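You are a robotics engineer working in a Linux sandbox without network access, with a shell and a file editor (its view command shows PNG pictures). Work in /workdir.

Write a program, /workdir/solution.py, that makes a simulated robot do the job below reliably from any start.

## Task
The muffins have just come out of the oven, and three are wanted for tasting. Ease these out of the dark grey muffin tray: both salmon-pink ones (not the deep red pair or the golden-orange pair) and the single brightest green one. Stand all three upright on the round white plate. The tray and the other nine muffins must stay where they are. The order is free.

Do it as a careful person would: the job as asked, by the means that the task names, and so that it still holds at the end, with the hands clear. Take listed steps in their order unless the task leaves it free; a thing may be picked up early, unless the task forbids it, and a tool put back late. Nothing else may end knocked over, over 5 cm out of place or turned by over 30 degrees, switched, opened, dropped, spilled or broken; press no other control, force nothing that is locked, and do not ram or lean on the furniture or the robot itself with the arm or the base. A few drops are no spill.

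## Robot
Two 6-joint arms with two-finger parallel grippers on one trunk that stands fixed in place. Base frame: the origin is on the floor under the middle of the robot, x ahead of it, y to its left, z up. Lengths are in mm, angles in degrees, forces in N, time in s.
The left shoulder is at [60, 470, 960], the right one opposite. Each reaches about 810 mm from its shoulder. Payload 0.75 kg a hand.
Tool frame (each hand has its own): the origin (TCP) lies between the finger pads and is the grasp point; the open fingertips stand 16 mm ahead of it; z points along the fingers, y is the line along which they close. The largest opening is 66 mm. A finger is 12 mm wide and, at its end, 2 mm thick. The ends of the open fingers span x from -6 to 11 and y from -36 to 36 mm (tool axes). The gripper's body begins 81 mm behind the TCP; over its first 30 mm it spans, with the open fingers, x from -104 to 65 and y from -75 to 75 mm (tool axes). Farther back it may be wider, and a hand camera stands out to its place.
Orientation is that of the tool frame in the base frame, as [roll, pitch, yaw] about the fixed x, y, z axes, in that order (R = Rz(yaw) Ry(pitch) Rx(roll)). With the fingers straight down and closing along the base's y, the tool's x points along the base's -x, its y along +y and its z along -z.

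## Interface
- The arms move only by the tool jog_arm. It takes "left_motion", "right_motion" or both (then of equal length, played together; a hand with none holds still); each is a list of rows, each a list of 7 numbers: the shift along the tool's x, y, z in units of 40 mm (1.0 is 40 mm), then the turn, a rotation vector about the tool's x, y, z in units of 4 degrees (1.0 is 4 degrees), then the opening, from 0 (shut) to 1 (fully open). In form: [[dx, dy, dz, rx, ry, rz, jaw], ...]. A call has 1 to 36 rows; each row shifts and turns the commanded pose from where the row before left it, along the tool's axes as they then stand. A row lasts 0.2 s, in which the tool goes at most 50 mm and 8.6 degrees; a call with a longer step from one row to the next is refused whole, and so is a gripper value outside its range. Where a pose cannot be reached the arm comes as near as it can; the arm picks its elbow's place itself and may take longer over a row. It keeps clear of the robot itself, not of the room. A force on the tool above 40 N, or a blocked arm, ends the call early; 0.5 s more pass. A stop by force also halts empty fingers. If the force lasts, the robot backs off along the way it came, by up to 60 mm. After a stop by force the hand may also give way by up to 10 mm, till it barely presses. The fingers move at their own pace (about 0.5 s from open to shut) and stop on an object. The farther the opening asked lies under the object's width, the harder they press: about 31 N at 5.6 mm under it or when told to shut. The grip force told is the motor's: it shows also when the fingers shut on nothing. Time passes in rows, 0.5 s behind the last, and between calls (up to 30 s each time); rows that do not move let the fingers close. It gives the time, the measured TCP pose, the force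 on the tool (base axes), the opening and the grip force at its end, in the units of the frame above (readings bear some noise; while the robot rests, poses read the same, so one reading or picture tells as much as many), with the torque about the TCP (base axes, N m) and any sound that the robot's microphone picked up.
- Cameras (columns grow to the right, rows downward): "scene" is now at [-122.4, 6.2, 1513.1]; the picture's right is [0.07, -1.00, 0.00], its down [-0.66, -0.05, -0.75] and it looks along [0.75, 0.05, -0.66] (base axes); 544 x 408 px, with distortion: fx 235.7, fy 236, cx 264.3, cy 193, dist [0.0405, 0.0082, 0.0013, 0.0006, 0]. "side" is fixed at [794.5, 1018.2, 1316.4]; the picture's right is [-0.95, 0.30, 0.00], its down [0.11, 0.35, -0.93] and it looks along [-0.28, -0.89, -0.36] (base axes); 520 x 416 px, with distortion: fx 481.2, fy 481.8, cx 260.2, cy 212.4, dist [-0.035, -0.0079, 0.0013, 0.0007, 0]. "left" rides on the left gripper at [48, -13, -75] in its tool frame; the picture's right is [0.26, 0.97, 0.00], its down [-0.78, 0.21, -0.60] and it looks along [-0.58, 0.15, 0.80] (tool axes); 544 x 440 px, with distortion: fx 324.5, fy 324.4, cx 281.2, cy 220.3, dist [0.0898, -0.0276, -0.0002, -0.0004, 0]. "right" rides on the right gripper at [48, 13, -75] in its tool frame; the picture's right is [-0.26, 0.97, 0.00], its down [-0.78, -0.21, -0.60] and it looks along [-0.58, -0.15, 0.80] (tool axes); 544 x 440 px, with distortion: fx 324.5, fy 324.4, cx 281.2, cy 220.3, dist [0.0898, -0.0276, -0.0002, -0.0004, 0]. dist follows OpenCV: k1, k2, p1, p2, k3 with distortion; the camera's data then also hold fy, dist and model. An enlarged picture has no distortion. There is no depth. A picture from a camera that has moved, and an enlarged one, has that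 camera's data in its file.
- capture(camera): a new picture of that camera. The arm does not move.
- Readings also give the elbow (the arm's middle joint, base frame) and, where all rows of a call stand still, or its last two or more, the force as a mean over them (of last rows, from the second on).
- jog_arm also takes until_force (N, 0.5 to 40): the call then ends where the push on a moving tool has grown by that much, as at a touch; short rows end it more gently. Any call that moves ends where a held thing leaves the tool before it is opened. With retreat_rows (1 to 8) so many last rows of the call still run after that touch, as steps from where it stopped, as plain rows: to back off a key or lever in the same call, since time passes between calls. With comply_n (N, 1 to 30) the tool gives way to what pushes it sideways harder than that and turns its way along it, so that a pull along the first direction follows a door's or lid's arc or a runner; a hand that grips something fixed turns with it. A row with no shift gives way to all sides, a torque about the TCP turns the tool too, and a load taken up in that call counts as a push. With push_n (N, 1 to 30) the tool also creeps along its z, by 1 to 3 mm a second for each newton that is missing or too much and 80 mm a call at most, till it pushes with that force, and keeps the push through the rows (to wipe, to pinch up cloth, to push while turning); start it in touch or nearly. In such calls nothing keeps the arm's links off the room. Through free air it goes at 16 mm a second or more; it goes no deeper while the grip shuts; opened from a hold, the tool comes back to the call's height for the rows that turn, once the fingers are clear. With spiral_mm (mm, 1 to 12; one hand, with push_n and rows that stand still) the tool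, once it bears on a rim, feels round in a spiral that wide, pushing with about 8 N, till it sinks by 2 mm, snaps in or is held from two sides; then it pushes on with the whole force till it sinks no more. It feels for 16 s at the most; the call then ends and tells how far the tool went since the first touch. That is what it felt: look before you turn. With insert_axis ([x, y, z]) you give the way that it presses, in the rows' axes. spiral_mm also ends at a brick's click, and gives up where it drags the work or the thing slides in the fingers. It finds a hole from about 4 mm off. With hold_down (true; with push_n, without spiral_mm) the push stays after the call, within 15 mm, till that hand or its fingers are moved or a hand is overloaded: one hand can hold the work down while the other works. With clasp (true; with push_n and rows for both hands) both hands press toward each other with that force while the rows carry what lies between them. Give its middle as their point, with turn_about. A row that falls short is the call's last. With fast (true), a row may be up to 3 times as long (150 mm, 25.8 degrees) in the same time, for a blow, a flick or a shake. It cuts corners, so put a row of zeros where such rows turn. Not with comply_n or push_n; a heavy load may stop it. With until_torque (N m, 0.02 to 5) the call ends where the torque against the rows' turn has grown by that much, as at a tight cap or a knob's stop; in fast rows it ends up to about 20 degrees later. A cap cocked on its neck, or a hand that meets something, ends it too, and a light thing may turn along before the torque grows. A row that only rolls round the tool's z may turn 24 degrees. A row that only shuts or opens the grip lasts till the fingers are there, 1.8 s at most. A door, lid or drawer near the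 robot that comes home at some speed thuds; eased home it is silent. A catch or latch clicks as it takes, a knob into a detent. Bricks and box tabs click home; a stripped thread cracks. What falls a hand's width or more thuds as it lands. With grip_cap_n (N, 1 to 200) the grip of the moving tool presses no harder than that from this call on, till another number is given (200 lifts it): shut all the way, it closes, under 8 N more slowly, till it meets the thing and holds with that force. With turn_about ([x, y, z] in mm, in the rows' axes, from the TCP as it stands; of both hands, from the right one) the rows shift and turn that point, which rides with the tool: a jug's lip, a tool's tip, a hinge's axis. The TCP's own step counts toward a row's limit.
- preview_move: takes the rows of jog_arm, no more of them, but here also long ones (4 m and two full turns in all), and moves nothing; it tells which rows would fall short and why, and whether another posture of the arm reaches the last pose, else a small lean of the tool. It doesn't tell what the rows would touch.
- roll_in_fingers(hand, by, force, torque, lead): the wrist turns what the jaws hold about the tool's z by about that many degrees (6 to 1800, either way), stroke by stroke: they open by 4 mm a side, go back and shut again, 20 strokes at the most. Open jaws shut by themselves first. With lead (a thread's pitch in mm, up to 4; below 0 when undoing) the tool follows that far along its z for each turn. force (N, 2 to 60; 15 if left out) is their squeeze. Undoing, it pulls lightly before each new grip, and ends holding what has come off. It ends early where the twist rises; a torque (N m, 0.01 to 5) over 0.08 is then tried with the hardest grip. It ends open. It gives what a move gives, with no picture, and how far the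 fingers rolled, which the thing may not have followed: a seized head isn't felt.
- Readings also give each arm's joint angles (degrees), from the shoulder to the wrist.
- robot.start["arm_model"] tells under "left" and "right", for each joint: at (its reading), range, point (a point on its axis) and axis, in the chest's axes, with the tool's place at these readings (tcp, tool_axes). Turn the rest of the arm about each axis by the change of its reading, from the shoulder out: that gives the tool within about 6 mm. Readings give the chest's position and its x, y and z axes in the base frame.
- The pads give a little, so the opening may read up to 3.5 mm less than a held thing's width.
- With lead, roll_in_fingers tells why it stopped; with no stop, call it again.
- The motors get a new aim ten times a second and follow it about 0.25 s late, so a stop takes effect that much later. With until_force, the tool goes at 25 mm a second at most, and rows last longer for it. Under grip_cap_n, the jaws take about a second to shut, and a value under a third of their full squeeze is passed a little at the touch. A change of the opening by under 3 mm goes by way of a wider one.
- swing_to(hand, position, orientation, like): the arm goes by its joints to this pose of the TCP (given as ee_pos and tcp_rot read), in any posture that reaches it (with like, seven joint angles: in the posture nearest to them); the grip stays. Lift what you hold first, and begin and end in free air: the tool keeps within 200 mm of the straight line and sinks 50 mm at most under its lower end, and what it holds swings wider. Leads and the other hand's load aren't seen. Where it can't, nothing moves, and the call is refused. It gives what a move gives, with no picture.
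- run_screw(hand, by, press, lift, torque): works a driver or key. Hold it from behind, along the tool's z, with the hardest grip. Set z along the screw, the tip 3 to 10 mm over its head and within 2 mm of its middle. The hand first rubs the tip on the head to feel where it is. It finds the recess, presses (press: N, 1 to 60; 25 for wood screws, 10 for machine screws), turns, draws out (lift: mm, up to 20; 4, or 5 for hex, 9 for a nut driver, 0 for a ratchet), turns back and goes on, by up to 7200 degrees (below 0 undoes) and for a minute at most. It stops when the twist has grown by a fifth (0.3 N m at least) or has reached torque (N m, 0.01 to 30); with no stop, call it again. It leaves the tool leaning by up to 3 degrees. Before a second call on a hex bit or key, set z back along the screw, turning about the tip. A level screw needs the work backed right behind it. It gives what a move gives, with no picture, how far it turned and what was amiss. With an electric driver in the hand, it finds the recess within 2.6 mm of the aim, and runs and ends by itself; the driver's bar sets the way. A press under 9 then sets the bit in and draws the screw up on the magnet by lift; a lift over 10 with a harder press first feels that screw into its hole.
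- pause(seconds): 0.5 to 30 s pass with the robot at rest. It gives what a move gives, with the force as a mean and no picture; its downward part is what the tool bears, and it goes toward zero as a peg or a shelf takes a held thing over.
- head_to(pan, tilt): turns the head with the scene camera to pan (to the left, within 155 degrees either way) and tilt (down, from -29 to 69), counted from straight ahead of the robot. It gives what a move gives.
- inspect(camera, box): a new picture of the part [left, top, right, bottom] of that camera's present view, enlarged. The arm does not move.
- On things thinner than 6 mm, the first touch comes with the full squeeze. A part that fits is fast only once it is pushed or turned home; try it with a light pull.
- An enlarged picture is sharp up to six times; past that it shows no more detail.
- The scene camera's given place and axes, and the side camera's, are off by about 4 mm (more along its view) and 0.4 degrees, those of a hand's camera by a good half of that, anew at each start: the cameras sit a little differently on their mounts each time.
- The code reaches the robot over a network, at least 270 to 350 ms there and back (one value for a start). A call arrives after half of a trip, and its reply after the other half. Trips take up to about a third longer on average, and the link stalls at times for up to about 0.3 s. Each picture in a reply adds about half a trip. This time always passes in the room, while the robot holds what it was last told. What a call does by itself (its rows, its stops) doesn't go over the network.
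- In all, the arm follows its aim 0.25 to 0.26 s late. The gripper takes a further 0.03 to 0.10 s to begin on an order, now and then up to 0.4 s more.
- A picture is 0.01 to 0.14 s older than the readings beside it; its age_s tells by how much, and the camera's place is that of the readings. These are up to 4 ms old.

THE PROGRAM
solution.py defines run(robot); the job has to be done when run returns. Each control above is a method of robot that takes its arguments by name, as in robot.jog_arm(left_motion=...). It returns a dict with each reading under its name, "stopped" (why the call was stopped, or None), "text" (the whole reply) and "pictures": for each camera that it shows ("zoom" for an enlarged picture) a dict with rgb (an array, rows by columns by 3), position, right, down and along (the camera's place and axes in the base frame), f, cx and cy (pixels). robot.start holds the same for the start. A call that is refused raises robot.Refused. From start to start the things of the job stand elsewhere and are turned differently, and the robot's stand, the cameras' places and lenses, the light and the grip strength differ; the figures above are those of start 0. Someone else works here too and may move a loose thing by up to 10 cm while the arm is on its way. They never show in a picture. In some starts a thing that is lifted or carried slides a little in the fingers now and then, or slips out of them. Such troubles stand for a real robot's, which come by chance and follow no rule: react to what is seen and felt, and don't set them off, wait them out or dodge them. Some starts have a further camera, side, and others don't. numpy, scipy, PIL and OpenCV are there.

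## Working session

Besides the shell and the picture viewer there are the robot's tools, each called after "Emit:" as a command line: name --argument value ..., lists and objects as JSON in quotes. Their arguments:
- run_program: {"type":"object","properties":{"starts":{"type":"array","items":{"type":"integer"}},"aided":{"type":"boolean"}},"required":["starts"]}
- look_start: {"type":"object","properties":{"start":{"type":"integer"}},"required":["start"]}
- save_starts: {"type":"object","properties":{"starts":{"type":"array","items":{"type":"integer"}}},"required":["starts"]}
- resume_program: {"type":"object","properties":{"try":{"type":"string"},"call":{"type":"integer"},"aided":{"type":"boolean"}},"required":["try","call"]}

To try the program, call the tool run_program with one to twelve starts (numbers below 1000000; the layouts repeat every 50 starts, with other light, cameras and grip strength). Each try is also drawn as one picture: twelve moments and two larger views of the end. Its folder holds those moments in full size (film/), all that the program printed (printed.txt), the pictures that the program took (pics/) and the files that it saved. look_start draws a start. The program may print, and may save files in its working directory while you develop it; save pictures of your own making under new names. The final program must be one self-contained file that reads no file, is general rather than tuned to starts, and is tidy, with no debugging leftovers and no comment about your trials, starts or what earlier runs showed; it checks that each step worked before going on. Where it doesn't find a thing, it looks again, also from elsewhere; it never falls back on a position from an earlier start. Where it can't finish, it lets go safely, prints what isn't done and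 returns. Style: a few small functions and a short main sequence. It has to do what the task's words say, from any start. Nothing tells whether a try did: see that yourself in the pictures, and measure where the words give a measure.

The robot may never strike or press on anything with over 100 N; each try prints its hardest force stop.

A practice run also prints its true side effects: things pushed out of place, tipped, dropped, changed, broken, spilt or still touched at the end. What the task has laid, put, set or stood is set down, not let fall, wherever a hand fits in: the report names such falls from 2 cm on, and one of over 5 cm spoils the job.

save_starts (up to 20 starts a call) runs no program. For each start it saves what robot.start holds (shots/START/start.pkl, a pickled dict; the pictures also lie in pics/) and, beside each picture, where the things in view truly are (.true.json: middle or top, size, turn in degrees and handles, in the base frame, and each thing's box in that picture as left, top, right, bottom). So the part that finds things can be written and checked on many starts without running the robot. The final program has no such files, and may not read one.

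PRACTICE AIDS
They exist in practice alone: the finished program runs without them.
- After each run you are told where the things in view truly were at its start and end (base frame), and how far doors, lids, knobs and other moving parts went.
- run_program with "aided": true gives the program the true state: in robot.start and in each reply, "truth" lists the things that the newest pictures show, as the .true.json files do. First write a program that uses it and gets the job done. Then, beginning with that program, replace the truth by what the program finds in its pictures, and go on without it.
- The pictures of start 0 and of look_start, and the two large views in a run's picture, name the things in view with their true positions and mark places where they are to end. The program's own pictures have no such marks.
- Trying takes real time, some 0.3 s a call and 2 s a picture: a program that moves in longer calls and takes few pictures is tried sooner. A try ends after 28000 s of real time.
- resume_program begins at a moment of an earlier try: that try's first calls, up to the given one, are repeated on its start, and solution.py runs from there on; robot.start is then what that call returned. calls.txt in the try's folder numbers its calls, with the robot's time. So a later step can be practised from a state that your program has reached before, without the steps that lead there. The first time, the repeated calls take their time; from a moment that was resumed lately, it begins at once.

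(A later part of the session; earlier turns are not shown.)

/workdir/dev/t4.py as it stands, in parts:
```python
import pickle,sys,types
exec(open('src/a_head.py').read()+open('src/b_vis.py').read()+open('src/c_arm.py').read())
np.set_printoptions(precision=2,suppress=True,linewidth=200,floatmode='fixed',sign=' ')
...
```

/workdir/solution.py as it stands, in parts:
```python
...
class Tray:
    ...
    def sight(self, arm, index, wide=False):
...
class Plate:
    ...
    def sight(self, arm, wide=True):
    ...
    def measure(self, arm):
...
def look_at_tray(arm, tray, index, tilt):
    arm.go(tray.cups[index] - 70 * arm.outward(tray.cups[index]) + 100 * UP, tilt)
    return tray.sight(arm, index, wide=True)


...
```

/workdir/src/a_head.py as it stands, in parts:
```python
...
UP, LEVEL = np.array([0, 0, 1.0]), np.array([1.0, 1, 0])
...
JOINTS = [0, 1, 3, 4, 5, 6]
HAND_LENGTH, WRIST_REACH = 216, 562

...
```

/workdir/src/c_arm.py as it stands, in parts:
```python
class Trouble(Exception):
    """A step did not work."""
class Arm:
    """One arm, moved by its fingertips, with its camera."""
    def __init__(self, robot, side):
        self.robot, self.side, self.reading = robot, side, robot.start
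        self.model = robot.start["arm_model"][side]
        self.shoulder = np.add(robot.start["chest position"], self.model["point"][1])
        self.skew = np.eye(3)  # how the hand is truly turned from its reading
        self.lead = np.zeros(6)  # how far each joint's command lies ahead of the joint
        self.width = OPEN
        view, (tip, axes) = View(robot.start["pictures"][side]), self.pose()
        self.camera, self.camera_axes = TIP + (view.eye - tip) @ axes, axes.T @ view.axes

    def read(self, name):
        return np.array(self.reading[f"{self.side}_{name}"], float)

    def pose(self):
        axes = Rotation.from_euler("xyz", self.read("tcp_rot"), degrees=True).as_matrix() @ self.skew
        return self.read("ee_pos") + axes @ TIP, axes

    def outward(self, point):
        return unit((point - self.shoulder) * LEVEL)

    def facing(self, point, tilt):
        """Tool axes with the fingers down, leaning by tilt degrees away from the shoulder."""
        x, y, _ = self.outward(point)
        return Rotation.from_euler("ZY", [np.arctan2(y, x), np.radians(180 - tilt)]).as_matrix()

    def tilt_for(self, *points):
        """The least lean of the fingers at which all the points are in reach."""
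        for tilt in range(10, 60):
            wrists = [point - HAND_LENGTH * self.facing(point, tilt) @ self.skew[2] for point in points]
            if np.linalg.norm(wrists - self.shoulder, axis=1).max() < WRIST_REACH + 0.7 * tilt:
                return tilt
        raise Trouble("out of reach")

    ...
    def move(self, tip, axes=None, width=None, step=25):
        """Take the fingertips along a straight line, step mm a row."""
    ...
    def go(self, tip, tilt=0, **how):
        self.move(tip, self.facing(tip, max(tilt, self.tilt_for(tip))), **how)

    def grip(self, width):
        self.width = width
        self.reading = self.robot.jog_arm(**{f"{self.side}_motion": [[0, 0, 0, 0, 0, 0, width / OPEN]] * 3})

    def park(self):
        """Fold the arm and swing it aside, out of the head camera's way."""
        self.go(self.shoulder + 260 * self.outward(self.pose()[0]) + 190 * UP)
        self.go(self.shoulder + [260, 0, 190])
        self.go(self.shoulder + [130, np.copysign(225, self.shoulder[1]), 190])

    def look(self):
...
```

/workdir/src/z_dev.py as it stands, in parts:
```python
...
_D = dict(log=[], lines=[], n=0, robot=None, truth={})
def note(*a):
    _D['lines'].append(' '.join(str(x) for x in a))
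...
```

View /workdir/dev/m1.png

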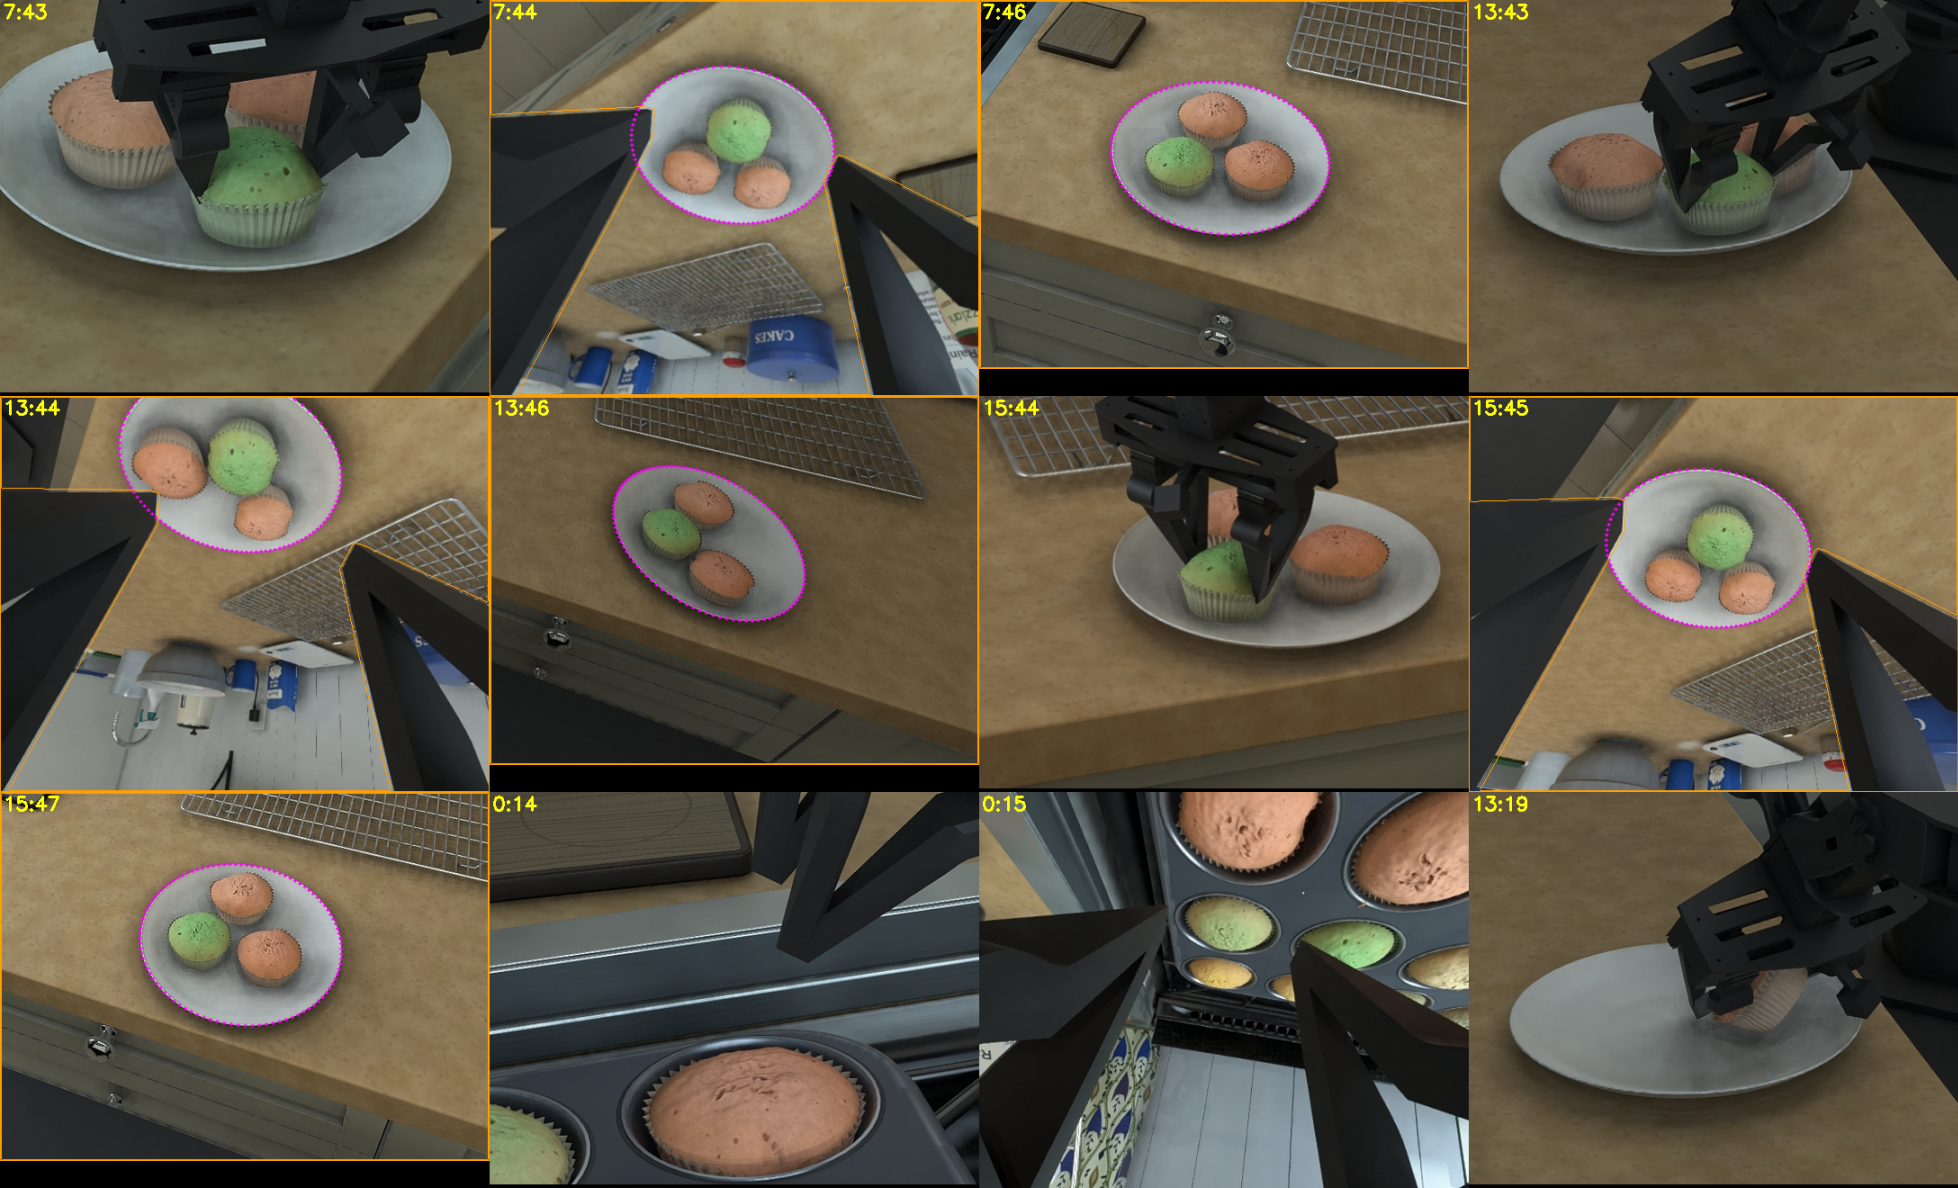

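```bash
cd /workdir && python3 - <<'E'
s=open('src/a_head.py').read()
s=s.replace("216, 562","216, 574")
open('src/a_head.py','w').write(s)
s=open('src/c_arm.py').read()
s=s.replace("WRIST_REACH + 0.7 * tilt","WRIST_REACH + 0.5 * tilt")
s=s.replace('''                self.lead = np.zeros(6)
                raise Trouble(f"the arm was stopped: {self.reading['stopped']}")
''','''                self.lead = np.zeros(6)
                if "left the tool" in self.reading["stopped"]:
                    return
                raise Trouble(f"the arm was stopped: {self.reading['stopped']}")
''')
s=s.replace('''        self.move(tip, self.facing(tip, max(tilt, self.tilt_for(tip))), **how)
''','''        """Move through free air, leaning as needed, and make up for what the joints fall short."""
        for _ in range(3):
            self.move(tip, self.facing(tip, max(tilt, self.tilt_for(tip))), **how)
            if np.linalg.norm(self.pose()[0] - tip) < 5:
                break
''')
open('src/c_arm.py','w').write(s)
E
cat > dev/x2.py <<'E'
def main(robot):
    rng=np.random.default_rng(int(abs(sum(robot.start['left_ee_pos']))*10)+SEED)
    arm, other = Arm(robot, "left"), Arm(robot, "right")
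    other.park()
    arm.park()
    tray, plate = Tray(robot), Plate(robot)
    look_at_tray(arm, tray, 0, 0)
    plate.measure(arm)
    arm.go(tray.cups[0] - 70 * arm.outward(tray.cups[0]) + 110 * UP)
    def tr(m):
        T=[t for t in _D['log'][-1]['truth'] if 'corners' in t and 'muffin' in t['name']]
        return min(T,key=lambda t:np.linalg.norm((t['centre']-m)[:2]))
    order=rng.permutation(len(SETS))
    for n,index in enumerate((0,1,2,3,4,5,6,7)):
        tilt = TILTS[index>3]
        ahead,steps,final=SETS[order[n%len(SETS)]]
        muffin, colour = look_at_tray(arm, tray, index, 25)
        out = arm.outward(muffin); F=arm.facing(muffin, 0) * [-1, 1, -1]
        axes = arm.facing(muffin, tilt); k=np.tan(np.radians(tilt))
        for height in (50, 20, 11):
            arm.move(muffin + height * UP - 0.6 * (height - 5) * out, axes, steps[0][1], step=10)
            muffin = tray.sight(arm, index)[0]
        t0=tr(muffin); ds=[]
        try:
            for z,w in steps:
                arm.move(muffin + z * UP + out*(ahead*k*min(1,(5-z)/14)-1), axes, w, step=3); ds.append((arm.pose()[0]-muffin)@F)
            arm.grip(final); ds.append((arm.pose()[0]-muffin)@F); p=arm.pose()[0]
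            arm.go(muffin + 45 * UP + out*ahead*k, tilt, step=6)
            arm.robot.pause(seconds=4)
            arm.look(); t=tr(muffin); tip=(arm.pose()[0]-muffin)@F; c=(np.array(t['centre'])-t0['centre'])@F
            note('RES',len(_D['log'])-1,'i',index,'tilt',tilt,'ahead',ahead,str(steps).replace(' ',''),final,'|',*[d[[0,2]] for d in ds],'lat',ds[0][1].round(1),'| tip-ring',(tip-c)[[0,2]],'top',t['top_z']-t['centre'][2],'g',arm.read('grip_force'))
            arm.go(p + 8*UP, tilt, step=6)
        except Trouble as e: note('RES trouble',e)
        arm.grip(57)
        arm.go(muffin + 40 * UP - 15*out, tilt, step=8)
        tray.full[index]=index>3
SEED=0
TILTS=(44,33)
A=((-3,60),(-11,55)); B=((-4,60),(-6,56))
SETS=[(a,s,f) for a in (3,11) for s in (A,B) for f in (45,39)]
E
cat src/[a-d]_*.py dev/x2.py src/z_dev.py > solution.py; python3 -c "import solution"; python3 - <<'E'
import json,glob
for s in range(40):
    T=json.load(open(glob.glob(f'/workdir/shots/{s}/pics/*scene.true.json')[0])); T=T['things'] if isinstance(T,dict) else T
    g=[t for t in T if t['name']=='bright green muffin']; p=[t for t in T if t['name']=='plate']
    print(s,[int(v) for v in g[0]['centre'][:2]] if g else None,[int(v) for v in p[0]['top'][:2]] if p else None,end='; ')
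E
```

```text
0 [761, 540] [544, -57]; 1 [661, 540] [454, -5]; 2 [661, 690] [445, 204]; 3 [661, 640] [414, 27]; 4 [661, 590] [435, 21]; 5 [611, 590] [376, 18]; 6 [711, 640] [503, 175]; 7 [661, 590] [441, 132]; 8 [661, 640] [440, 91]; 9 [561, 440] [332, -118]; 10 [661, 640] [431, 194]; 11 [761, 540] [538, 8]; 12 [611, 640] [399, 29]; 13 [561, 440] [345, -180]; 14 [661, 640] [401, 162]; 15 [561, 740] [324, 124]; 16 [711, 640] [476, 86]; 17 [661, 690] [439, 166]; 18 [661, 690] [447, 166]; 19 [611, 490] [391, -68]; 20 [661, 440] [441, -79]; 21 [661, 690] [427, 111]; 22 [661, 690] [411, 123]; 23 [811, 590] [576, 15]; 24 [661, 690] [424, 112]; 25 [661, 640] [417, 124]; 26 [711, 590] [463, 107]; 27 [611, 590] [393, 132]; 28 [661, 640] [409, 93]; 29 [661, 690] [468, 84]; 30 [611, 590] [373, 27]; 31 [561, 440] [318, -120]; 32 [561, 540] [367, 81]; 33 [711, 640] [476, 131]; 34 [611, 690] [378, 186]; 35 [711, 690] [479, 126]; 36 [611, 490] [380, -33]; 37 [661, 590] [415, 111]; 38 [561, 440] [328, -170]; 39 [611, 640] [383, 138]; 
```

Emit:
run_program --starts '[13,7,9,32,3,6]' --aided true

```text
start 13: the program ran to its end; ended at 152 s after 78 calls; force stops 0; side effects: none; picture: runs/013_start13/film.png
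truly, at the start (base frame, mm): pink muffin middle [480.0, 355.0, 930.0]; plate top [345.0, -180.0, 946.0], turned 70.0 degrees; pink muffin middle [478.0, 437.0, 932.0]; bright green muffin middle [561.0, 440.0, 932.0]; red muffin middle [475.0, 521.0, 932.0]; red muffin middle [471.0, 605.0, 931.0]; large burner cap middle [490.0, 407.0, 901.0], turned -90.0 degrees; muffin tin middle [559.0, 482.0, 925.0], turned -88.0 degrees; large burner crown middle [490.0, 407.0, 892.0], turned -90.0 degrees; yellow muffin middle [558.0, 524.0, 932.0]; pale green muffin middle [564.0, 357.0, 932.0]; yellow muffin middle [555.0, 607.0, 932.0]; side plate middle [345.0, -180.0, 950.0], turned 70.0 degrees; pan support middle [605.0, 414.0, 895.0], turned -90.0 degrees; cooker back right knob middle [327.0, 415.0, 825.0], turned to 0.0 degrees (shut 0.0, open 160.0); cooker oven dial middle [328.0, 550.0, 825.0], turned to 0.0 degrees (shut 0.0, open 260.0)
truly, at the end (base frame, mm): pink muffin middle [485.0, 355.0, 930.0]; plate top [345.0, -180.0, 946.0], turned 70.0 degrees; pink muffin middle [478.0, 435.0, 938.0]; bright green muffin middle [563.0, 440.0, 932.0]; red muffin middle [472.0, 604.0, 931.0]; red muffin middle [479.0, 519.0, 931.0]; yellow muffin middle [555.0, 607.0, 932.0]; small burner cap middle [493.0, 693.0, 901.0], turned -90.0 degrees; yellow muffin middle [559.0, 524.0, 932.0]; small burner crown middle [493.0, 693.0, 892.0], turned -90.0 degrees; muffin tin middle [563.0, 483.0, 925.0], turned -87.0 degrees; cooker oven dial middle [328.0, 550.0, 825.0], turned to 0.0 degrees (shut 0.0, open 260.0); large burner cap middle [490.0, 407.0, 901.0], turned -90.0 degrees; large burner crown middle [490.0, 407.0, 892.0], turned -90.0 degrees; cooker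 back left knob middle [327.0, 685.0, 825.0], turned to 0.0 degrees (shut 0.0, open 160.0); olive green muffin middle [639.0, 612.0, 932.0]
truly, parts that move: cooker back right knob turns from 0 (shut) to 160 (open) degrees: 0 at the start, 0 to 0 on the way, 0 at the end; cooker oven dial turns from 0 (shut) to 260 (open) degrees: 0 at the start, 0 to 0 on the way, 0 at the end; cooker front right knob turns from 0 (shut) to 160 (open) degrees: 0 at the start, 0 to 0 on the way, 0 at the end; cooker back left knob turns from 0 (shut) to 160 (open) degrees: 0 at the start, 0 to 0 on the way, 0 at the end; cooker front left knob turns from 0 (shut) to 160 (open) degrees: 0 at the start, 0 to 0 on the way, 0 at the end; top drawer slides from 0 (shut) to 615 (open) mm: 0 at the start, 0 to 0 on the way, 0 at the end
ain
    muffin, colour = look_at_tray(arm, tray, index, 25)
                     ~~~~~~~~~~~~^^^^^^^^^^^^^^^^^^^^^^
  File "solution.py", line 419, in look_at_tray
    return tray.sight(arm, index, wide=True)
           ~~~~~~~~~~^^^^^^^^^^^^^^^^^^^^^^^
  File "solution.py", line 362, in sight
    raise Trouble("the hand camera lost the muffin")
<run_path>.Trouble: the hand camera lost the muffin

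start 7: the program ran to its end; ended at 24 s after 14 calls; force stops 0; side effects: none; picture: runs/013_start7/film.png
truly, at the start (base frame, mm): pink muffin middle [580.0, 505.0, 930.0]; plate top [441.0, 132.0, 946.0], turned -89.0 degrees; pink muffin middle [578.0, 587.0, 932.0]; bright green muffin middle [661.0, 590.0, 932.0]; wooden coaster middle [594.0, 316.0, 944.0], turned -94.0 degrees; cooker front right knob middle [427.0, 475.0, 825.0], turned to 0.0 degrees (shut 0.0, open 160.0); side plate middle [441.0, 132.0, 950.0], turned -89.0 degrees; lid middle [698.0, 301.0, 1118.0], turned -70.0 degrees; soda bottle middle [698.0, 301.0, 1031.0], turned -70.0 degrees; large burner cap middle [590.0, 557.0, 901.0], turned -90.0 degrees; large burner crown middle [590.0, 557.0, 892.0], turned -90.0 degrees; cooker back right knob middle [427.0, 565.0, 825.0], turned to 0.0 degrees (shut 0.0, open 160.0); pale green muffin middle [664.0, 507.0, 932.0]; red muffin middle [575.0, 671.0, 932.0]; muffin tin middle [659.0, 632.0, 925.0], turned -88.0 degrees; pan support middle [705.0, 564.0, 895.0], turned -90.0 degrees
truly, at the end (base frame, mm): pink muffin middle [580.0, 505.0, 930.0]; plate top [441.0, 132.0, 946.0], turned -89.0 degrees; pink muffin middle [578.0, 587.0, 932.0]; bright green muffin middle [661.0, 590.0, 932.0]; large burner cap middle [590.0, 557.0, 901.0], turned -90.0 degrees; large burner crown middle [590.0, 557.0, 892.0], turned -90.0 degrees; pale green muffin middle [664.0, 507.0, 932.0]; red muffin middle [575.0, 671.0, 932.0]; wooden coaster middle [594.0, 316.0, 944.0], turned -94.0 degrees; muffin tin middle [659.0, 632.0, 925.0], turned -88.0 degrees; cooker front right knob middle [427.0, 475.0, 825.0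], turned to 0.0 degrees (shut 0.0, open 160.0); cooker back right knob middle [427.0, 565.0, 825.0], turned to 0.0 degrees (shut 0.0, open 160.0); pan support middle [705.0, 564.0, 895.0], turned -90.0 degrees; yellow muffin middle [658.0, 674.0, 932.0]; orange muffin middle [748.0, 510.0, 932.0]; soda bottle middle [698.0, 301.0, 1031.0], turned -70.0 degrees
truly, parts that move: cooker front right knob turns from 0 (shut) to 160 (open) degrees: 0 at the start, 0 to 0 on the way, 0 at the end; cooker back right knob turns from 0 (shut) to 160 (open) degrees: 0 at the start, 0 to 0 on the way, 0 at the end; cooker oven dial turns from 0 (shut) to 260 (open) degrees: 0 at the start, 0 to 0 on the way, 0 at the end; cooker back left knob turns from 0 (shut) to 160 (open) degrees: 0 at the start, 0 to 0 on the way, 0 at the end
^^^^^^^
  File "solution.py", line 490, in main
    look_at_tray(arm, tray, 0, 0)
    ~~~~~~~~~~~~^^^^^^^^^^^^^^^^^
  File "solution.py", line 419, in look_at_tray
    return tray.sight(arm, index, wide=True)
           ~~~~~~~~~~^^^^^^^^^^^^^^^^^^^^^^^
  File "solution.py", line 362, in sight
    raise Trouble("the hand camera lost the muffin")
<run_path>.Trouble: the hand camera lost the muffin

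start 9: the program ran to its end; ended at 327 s after 168 calls; force stops 0; side effects: none; picture: runs/013_start9/film.png
truly, at the start (base frame, mm): pink muffin middle [480.0, 355.0, 930.0]; plate top [332.0, -118.0, 946.0], turned 31.0 degrees; pink muffin middle [478.0, 437.0, 932.0]; bright green muffin middle [561.0, 440.0, 932.0]; side plate middle [332.0, -118.0, 950.0], turned 31.0 degrees; wooden coaster middle [494.0, 166.0, 944.0], turned -94.0 degrees; cooling rack middle [620.0, -250.0, 949.0], turned -90.0 degrees; lid middle [598.0, 151.0, 1118.0], turned -70.0 degrees; soda bottle middle [598.0, 151.0, 1031.0], turned -70.0 degrees; top drawer middle [530.0, -52.0, 803.0], slid to 0.0 (shut 0.0, open 615.0); cooker front right knob middle [327.0, 325.0, 825.0], turned to 0.0 degrees (shut 0.0, open 160.0); recipe sheet middle [715.0, 82.0, 998.0], its own corners [[666.0, 149.0, 940.0], [690.0, 3.0, 941.0], [765.0, 15.0, 1055.0], [745.0, 162.0, 1053.0]], 60% lying open
truly, at the end (base frame, mm): pink muffin middle [485.0, 362.0, 931.0]; plate top [332.0, -118.0, 946.0], turned 31.0 degrees; pink muffin middle [482.0, 445.0, 932.0]; bright green muffin middle [565.0, 447.0, 932.0]; yellow muffin middle [560.0, 616.0, 931.0]; red muffin middle [478.0, 612.0, 931.0]; yellow muffin middle [566.0, 533.0, 932.0]; red muffin middle [481.0, 527.0, 932.0]; olive green muffin middle [646.0, 616.0, 931.0]; pan support middle [605.0, 689.0, 895.0], turned -90.0 degrees; muffin tin middle [566.0, 490.0, 925.0], turned -88.0 degrees; olive green muffin middle [647.0, 533.0, 931.0]; orange muffin middle [649.0, 449.0, 932.0]; pan support middle [605.0, 414.0, 895.0], turned -90.0 degrees; large burner cap middle [490.0, 407.0, 901.0],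 turned -90.0 degrees; large burner crown middle [490.0, 407.0, 892.0], turned -90.0 degrees
truly, parts that move: top drawer slides from 0 (shut) to 615 (open) mm: 0 at the start, 0 to 0 on the way, 0 at the end; cooker front right knob turns from 0 (shut) to 160 (open) degrees: 0 at the start, 0 to 0 on the way, 0 at the end; cooker back right knob turns from 0 (shut) to 160 (open) degrees: 0 at the start, 0 to 0 on the way, 0 at the end; cooker oven dial turns from 0 (shut) to 260 (open) degrees: 0 at the start, 0 to 0 on the way, 0 at the end; cooker back left knob turns from 0 (shut) to 160 (open) degrees: 0 at the start, 0 to 0 on the way, 0 at the end; cooker front left knob turns from 0 (shut) to 160 (open) degrees: 0 at the start, 0 to 0 on the way, 0 at the end

start 32: the program ran to its end; ended at 255 s after 136 calls; force stops 0; side effects: none; picture: runs/013_start32/film.png
truly, at the start (base frame, mm): pink muffin middle [480.0, 455.0, 930.0]; plate top [367.0, 81.0, 946.0], turned -93.0 degrees; pink muffin middle [478.0, 537.0, 932.0]; bright green muffin middle [561.0, 540.0, 932.0]; wooden coaster middle [494.0, 266.0, 944.0], turned -94.0 degrees; side plate middle [367.0, 81.0, 950.0], turned -93.0 degrees; lid middle [598.0, 251.0, 1118.0], turned -70.0 degrees; soda bottle middle [598.0, 251.0, 1031.0], turned -70.0 degrees; cooker front right knob middle [327.0, 425.0, 825.0], turned to 0.0 degrees (shut 0.0, open 160.0); pale green muffin middle [564.0, 457.0, 932.0]; large burner cap middle [490.0, 507.0, 901.0], turned -90.0 degrees; large burner crown middle [490.0, 507.0, 892.0], turned -90.0 degrees; cooling rack middle [620.0, -150.0, 949.0], turned -90.0 degrees; cooker back right knob middle [327.0, 515.0,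 825.0], turned to 0.0 degrees (shut 0.0, open 160.0); recipe sheet middle [715.0, 182.0, 998.0], its own corners [[666.0, 249.0, 940.0], [690.0, 103.0, 941.0], [765.0, 115.0, 1055.0], [745.0, 262.0, 1053.0]], 60% lying open; top drawer middle [530.0, 48.0, 803.0], slid to 0.0 (shut 0.0, open 615.0)
truly, at the end (base frame, mm): pink muffin middle [487.0, 457.0, 931.0]; plate top [367.0, 81.0, 946.0], turned -93.0 degrees; pink muffin middle [485.0, 543.0, 932.0]; bright green muffin middle [569.0, 544.0, 932.0]; yellow muffin middle [562.0, 629.0, 932.0]; red muffin middle [478.0, 625.0, 932.0]; muffin tin middle [564.0, 588.0, 925.0], turned -87.0 degrees; red muffin middle [472.0, 704.0, 940.0]; yellow muffin middle [558.0, 712.0, 932.0]; olive green muffin middle [646.0, 633.0, 931.0]; olive green muffin middle [642.0, 716.0, 931.0]; orange muffin middle [649.0, 549.0, 932.0]; large burner cap middle [490.0, 507.0, 901.0], turned -90.0 degrees; large burner crown middle [490.0, 507.0, 892.0], turned -90.0 degrees; pan support middle [605.0, 514.0, 895.0], turned -90.0 degrees; small burner cap middle [493.0, 793.0, 901.0], turned -90.0 degrees
truly, parts that move: cooker front right knob turns from 0 (shut) to 160 (open) degrees: 0 at the start, 0 to 0 on the way, 0 at the end; cooker back right knob turns from 0 (shut) to 160 (open) degrees: 0 at the start, 0 to 0 on the way, 0 at the end; top drawer slides from 0 (shut) to 615 (open) mm: 0 at the start, 0 to 0 on the way, 0 at the end; cooker oven dial turns from 0 (shut) to 260 (open) degrees: 0 at the start, 0 to 0 on the way, 0 at the end; cooker back left knob turns from 0 (shut) to 160 (open) degrees: 0 at the start, 0 to 0 on the way, 0 at the end; cooker front left knob turns from 0 (shut) to 160 (open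) degrees: 0 at the start, 0 to 0 on the way, 0 at the end
Traceback (most recent call last):
  File "solution.py", line 572, in run
    try: _run(_D['robot'])
         ~~~~^^^^^^^^^^^^^
  File "solution.py", line 505, in main
    muffin = tray.sight(arm, index)[0]
             ~~~~~~~~~~^^^^^^^^^^^^
  File "solution.py", line 362, in sight
    raise Trouble("the hand camera lost the muffin")
<run_path>.Trouble: the hand camera lost the muffin

start 3: the program ran to its end; ended at 157 s after 79 calls; force stops 0; side effects: none; picture: runs/013_start3/film.png
truly, at the start (base frame, mm): pink muffin middle [580.0, 555.0, 930.0]; plate top [414.0, 27.0, 946.0], turned -69.0 degrees; pink muffin middle [578.0, 637.0, 932.0]; bright green muffin middle [661.0, 640.0, 932.0]; side plate middle [414.0, 27.0, 950.0], turned -69.0 degrees; wooden coaster middle [594.0, 366.0, 944.0], turned -94.0 degrees; lid middle [698.0, 351.0, 1118.0], turned -70.0 degrees; soda bottle middle [698.0, 351.0, 1031.0], turned -70.0 degrees; top drawer middle [630.0, 148.0, 803.0], slid to 0.0 (shut 0.0, open 615.0)
truly, at the end (base frame, mm): pink muffin middle [582.0, 553.0, 930.0]; plate top [414.0, 27.0, 946.0], turned -69.0 degrees; pink muffin middle [579.0, 633.0, 932.0]; bright green muffin middle [662.0, 638.0, 932.0]; red muffin middle [571.0, 803.0, 931.0]; red muffin middle [575.0, 717.0, 932.0]; yellow muffin middle [654.0, 806.0, 932.0]; yellow muffin middle [658.0, 723.0, 932.0]; muffin tin middle [662.0, 680.0, 925.0], turned -87.0 degrees; small burner cap middle [593.0, 893.0, 901.0], turned -90.0 degrees; small burner crown middle [593.0, 893.0, 892.0], turned -90.0 degrees; large burner cap middle [590.0, 607.0, 901.0], turned -90.0 degrees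; large burner crown middle [590.0, 607.0, 892.0], turned -90.0 degrees; cooker oven dial middle [427.0, 750.0, 825.0], turned to 0.0 degrees (shut 0.0, open 260.0); olive green muffin middle [738.0, 809.0, 932.0]; olive green muffin middle [742.0, 726.0, 932.0]
truly, parts that move: top drawer slides from 0 (shut) to 615 (open) mm: 0 at the start, 0 to 0 on the way, 0 at the end; cooker back right knob turns from 0 (shut) to 160 (open) degrees: 0 at the start, 0 to 0 on the way, 0 at the end; cooker oven dial turns from 0 (shut) to 260 (open) degrees: 0 at the start, 0 to 0 on the way, 0 at the end
ain
    muffin, colour = look_at_tray(arm, tray, index, 25)
                     ~~~~~~~~~~~~^^^^^^^^^^^^^^^^^^^^^^
  File "solution.py", line 419, in look_at_tray
    return tray.sight(arm, index, wide=True)
           ~~~~~~~~~~^^^^^^^^^^^^^^^^^^^^^^^
  File "solution.py", line 362, in sight
    raise Trouble("the hand camera lost the muffin")
<run_path>.Trouble: the hand camera lost the muffin

start 6: the program ran to its end; ended at 159 s after 82 calls; force stops 0; side effects: none; picture: runs/013_start6/film.png
truly, at the start (base frame, mm): pink muffin middle [630.0, 555.0, 930.0]; plate top [503.0, 175.0, 946.0], turned -83.0 degrees; pink muffin middle [628.0, 637.0, 932.0]; bright green muffin middle [711.0, 640.0, 932.0]; side plate middle [503.0, 175.0, 950.0], turned -83.0 degrees; wooden coaster middle [644.0, 366.0, 944.0], turned -94.0 degrees
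truly, at the end (base frame, mm): pink muffin middle [646.0, 555.0, 938.0]; plate top [503.0, 175.0, 946.0], turned -83.0 degrees; pink muffin middle [634.0, 642.0, 932.0]; bright green muffin middle [714.0, 642.0, 932.0]; red muffin middle [622.0, 806.0, 931.0]; red muffin middle [627.0, 720.0, 932.0]; yellow muffin middle [706.0, 809.0, 932.0]; small burner cap middle [643.0, 893.0, 901.0], turned -90.0 degrees; small burner crown middle [643.0, 893.0, 892.0], turned -90.0 degrees; yellow muffin middle [709.0, 726.0, 932.0]; muffin tin middle [713.0, 686.0, 925.0], turned -87.0 degrees; cooker oven dial middle [477.0, 750.0, 825.0], turned to 0.0 degrees (shut 0.0, open 260.0); pan support middle [754.0, 889.0, 895.0], turned -90.0 degrees; olive green muffin middle [790.0, 813.0, 932.0]; large burner cap middle [640.0, 607.0, 901.0], turned -90.0 degrees; cooker back left knob middle [477.0, 885.0, 825.0], turned to 0.0 degrees (shut 0.0, open 160.0)
truly, parts that move: cooker front right knob turns from 0 (shut) to 160 (open) degrees: 0 at the start, 0 to 0 on the way, 0 at the end; cooker back right knob turns from 0 (shut) to 160 (open) degrees: 0 at the start, 0 to 0 on the way, 0 at the end; cooker oven dial turns from 0 (shut) to 260 (open) degrees: 0 at the start, 0 to 0 on the way, 0 at the end; top drawer slides from 0 (shut) to 615 (open) mm: 0 at the start, 0 to 0 on the way, 0 at the end; cooker back left knob turns from 0 (shut) to 160 (open) degrees: 0 at the start, 0 to 0 on the way, 0 at the end
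Traceback (most recent call last):
  File "solution.py", line 572, in run
    try: _run(_D['robot'])
         ~~~~^^^^^^^^^^^^^
  File "solution.py", line 505, in main
    muffin = tray.sight(arm, index)[0]
             ~~~~~~~~~~^^^^^^^^^^^^
  File "solution.py", line 362, in sight
    raise Trouble("the hand camera lost the muffin")
<run_path>.Trouble: the hand camera lost the muffin
```

```bash
cd /workdir && cat src/a_head.py src/b_vis.py
```

```text
"""Ease both salmon-pink muffins and the brightest green one out of the tray onto the plate.

The head camera finds the tray and the plate and tells the muffins apart. The hand camera then
measures where they lie from the fingers, since the joint readings are a few degrees off.
Lengths are in mm. A muffin's place is the middle of its widest ring, the plate's that of its rim.
"""
import itertools

import cv2
import numpy as np
from scipy import ndimage
from scipy.spatial.transform import Rotation

UP, LEVEL = np.array([0, 0, 1.0]), np.array([1.0, 1, 0])

# The hand, in tool axes: the point between the fingertips and the outline of an open finger.
OPEN = 66.0
TIP = np.array([3.2, 0, 15.7])
FINGER_END = np.array([(7.9, 35.5, 15.7), (7.9, 32.9, 15.7), (-1.6, 32.9, 15.7), (-1.6, 35.5, 15.7)])
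FINGER_ROOT = np.array([(14.4, 46.1, -13), (14.4, 35.3, -13), (-11.2, 35.3, -13), (-11.2, 46.1, -13)])
JOINTS = [0, 1, 3, 4, 5, 6]
HAND_LENGTH, WRIST_REACH = 216, 574

# The things: radius and height of the domed top, and how far the foot lies under it.
WORKTOP = 940
MUFFIN, MUFFIN_FOOT = (30.0, 11.0), 23
PLATE, PLATE_DEPTH = (100.0, 1.0), 14
CUPS = 83.5 * np.array([(row - 1, column - 1.5, 0) for row in range(3) for column in range(4)])


def unit(v):
    return v / np.linalg.norm(v, axis=-1, keepdims=True)


def turn(vector):
    return Rotation.from_rotvec(vector).as_matrix()


def turn_between(a, b):
    return Rotation.from_matrix(b @ a.T).as_rotvec()


def ring(count):
    angles = np.arange(count) * 2 * np.pi / count
    return np.c_[np.cos(angles), np.sin(angles), np.zeros(count)]


def sample(image, pixels):
    return ndimage.map_coordinates(image, [pixels[..., 1], pixels[..., 0]], order=1, mode="nearest")


class View:
    """A picture with its camera."""

    def __init__(self, picture):
        self.eye = np.array(picture["position"], float)
        self.axes = Rotation.from_matrix(np.c_[picture["right"], picture["down"], picture["along"]]).as_matrix()
        self.focal = np.array([picture["f"], picture.get("fy", picture["f"])])
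        self.middle, self.dist = np.array([picture["cx"], picture["cy"]]), picture.get("dist", (0, 0))
        self.rgb = cv2.GaussianBlur(picture["rgb"].astype(np.float32), (0, 0), 0.8)
        self.cake = np.maximum(self.rgb[..., :2].max(2) - 0.6 * self.rgb[..., 2], 0)
        self.white = self.rgb.min(2)
        self.hidden = np.pad(np.zeros_like(self.white[2:-2, 2:-2]), 2, constant_values=1)

    def lens(self, local):
        flat = local[..., :2] / np.maximum(local[..., 2:], 1)
        r2 = np.minimum((flat ** 2).sum(-1, keepdims=True), 2.5)
        return flat * (1 + self.dist[0] * r2 + self.dist[1] * r2 ** 2) * self.focal + self.middle

    def pixels(self, points):
        return self.lens((points - self.eye) @ self.axes)

    def hide(self, pixels):
        hull = cv2.convexHull(np.clip(pixels, -5000, 5000).round().astype(np.int32))
        cv2.fillConvexPoly(self.hidden, hull, 1)
        cv2.polylines(self.hidden, [hull], True, 1, 6)

    def colours(self, centres):
        """Median colour of each muffin's top; nan where it is hidden."""
        pixels = self.pixels(centres[:, None] + np.vstack([8 * ring(12) + 10 * UP, 17 * ring(24) + 8 * UP]))
        rgb = np.stack([sample(self.rgb[..., k], pixels) for k in range(3)], -1)
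        seen = sample(self.hidden, pixels) == 0
        return np.array([np.median(c[s], 0) if s.mean() > 0.5 else np.full(3, np.nan) for c, s in zip(rgb, seen)])


def hue(rgb):
    red, green, blue = np.moveaxis(rgb, -1, 0)
    return np.degrees(np.arctan2(np.sqrt(3) * (green - blue), 2 * red - green - blue))


def search(view, shade, centres, counts, radius, span, yaws=(0,), leans=(0,), cell=4):
    """Shift and turn a level pattern of bright discs, and lean the view, to where they match best.

    Gives the centres there and their mean score."""
    middle, steps = centres.mean(0), np.arange(-span, span + 1, cell)
    grid = middle + np.stack(np.meshgrid(steps, steps, [0], indexing="ij"), -1)[:, :, 0]

    def beside(image, offset):
        return np.roll(image, -np.round(offset[:2] / cell).astype(int), (0, 1))

    found = []
    for lean in itertools.product(leans, leans, [0]):
        axes = turn(np.radians(lean)) @ view.axes
        pixels = view.lens((grid - view.eye) @ axes)
        flat = np.where(sample(view.hidden, pixels) > 0, np.nan, np.log(sample(shade, pixels) + 10))
        edges = [beside(flat, (radius - 11) * way) - beside(flat, (radius + 11) * way) for way in ring(24)]
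        discs = np.nan_to_num(np.clip(edges, -0.5, 0.5) * 2 - 0.4).mean(0)
        for yaw in yaws:
            offsets = (centres - middle) @ turn(np.radians(yaw) * UP).T
            score = np.mean([beside(discs, offset) for offset in offsets[counts]], 0)
            best = np.unravel_index(score.argmax(), score.shape)
            found.append((score[best], axes, grid[best] + offsets))
    score, view.axes, centres = max(found, key=lambda item: item[0])
    return centres, score


def outline(eye, radius, height, count):
    """Points on the silhouette of a dome that stands at the origin."""
    stretch = np.array([1, 1, radius / height])
    sight, part = unit(eye * stretch), radius / np.linalg.norm(eye * stretch)
    across = unit(np.cross(sight, UP))
    points = part * sight + np.sqrt(1 - part ** 2) * ring(count) @ [across, np.cross(sight, across), sight]
    points[:, 2] = np.maximum(points[:, 2], 0)
    return radius * unit(points) / stretch


def edge_misses(view, shade, points, reach):
    """How far the picture's edges lie outside an outline, how that changes with each point, and which count."""
    pixels = view.pixels(points)
    along = unit(np.roll(pixels, -1, 0) - np.roll(pixels, 1, 0))
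    out = np.c_[-along[:, 1], along[:, 0]][:, None]
    scale = view.focal[0] / np.linalg.norm(points.mean(0) - view.eye)
    offsets = np.linspace(-1, 1, 41) * max(reach * scale, 3)
    probes = pixels[:, None] + offsets[:, None] * out
    fall = sample(shade, probes - 1.5 * out) - sample(shade, probes + 1.5 * out)
    seen = sample(view.hidden, probes).max(1) == 0
    clear = seen & (fall.max(1) > 6) & (fall.argmax(1) % 40 > 0)
    slope = ((view.pixels(points[:, None] + 0.01 * np.eye(3)) - pixels[:, None]) * out).sum(-1) / 0.01
    noise = max(0.7, 0.4 * scale)
    return np.where(clear, offsets[fall.argmax(1)] / noise, 1e3)[seen], slope[seen] / noise, seen


def fit(view, shade, centres, shape, slack):
    """Match domes to the picture's edges by moving the camera; slack is its leeway in place and turn.

    Gives the camera's shift and turn, each dome's own offset, and which of its visible edge points fit."""
    count, eye, axes = len(centres), view.eye, view.axes
    stiffness = 1 / np.r_[slack, np.tile([0.25, 0.25, 0.4 if count > 1 else 0.01], count)] ** 2
    state = np.zeros(6 + 3 * count)
    for reach in (10, 7, 5, 3, 2):
        rows, misses = [], []
        for i, own in enumerate(state[6:].reshape(-1, 3)):
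            centre = centres[i] + own * LEVEL
            rim = outline(view.eye - centre, shape[0] + own[2], shape[1], int(1.4 * shape[0]))
            miss, slope, seen = edge_misses(view, shade, centre + rim, reach)
            row = np.zeros((len(miss), len(state)))
            row[:, :6] = -np.c_[slope, np.cross(centre + rim[seen] - view.eye, slope)]
            row[:, 6 + 3 * i:9 + 3 * i] = np.c_[slope[:, :2], (slope * rim[seen] * LEVEL).sum(1) / shape[0]]
            rows.append(row)
            misses.append(miss)
        a, b, change = np.vstack(rows), np.concatenate(misses), 0 * state
        for tolerance in (8, 4, 2, 1.5, 1.5, 1.5):
            weighted = a.T / (1 + ((a @ change - b) / tolerance) ** 2)
            change = np.linalg.solve(weighted @ a + np.diag(stiffness), weighted @ b - stiffness * state)
        state += change
        view.eye, view.axes = eye + state[:3], turn(state[3:6]) @ axes
    return state[:3], turn(state[3:6]), state[6:].reshape(-1, 3), [abs(miss) < 2 for miss in misses]
```

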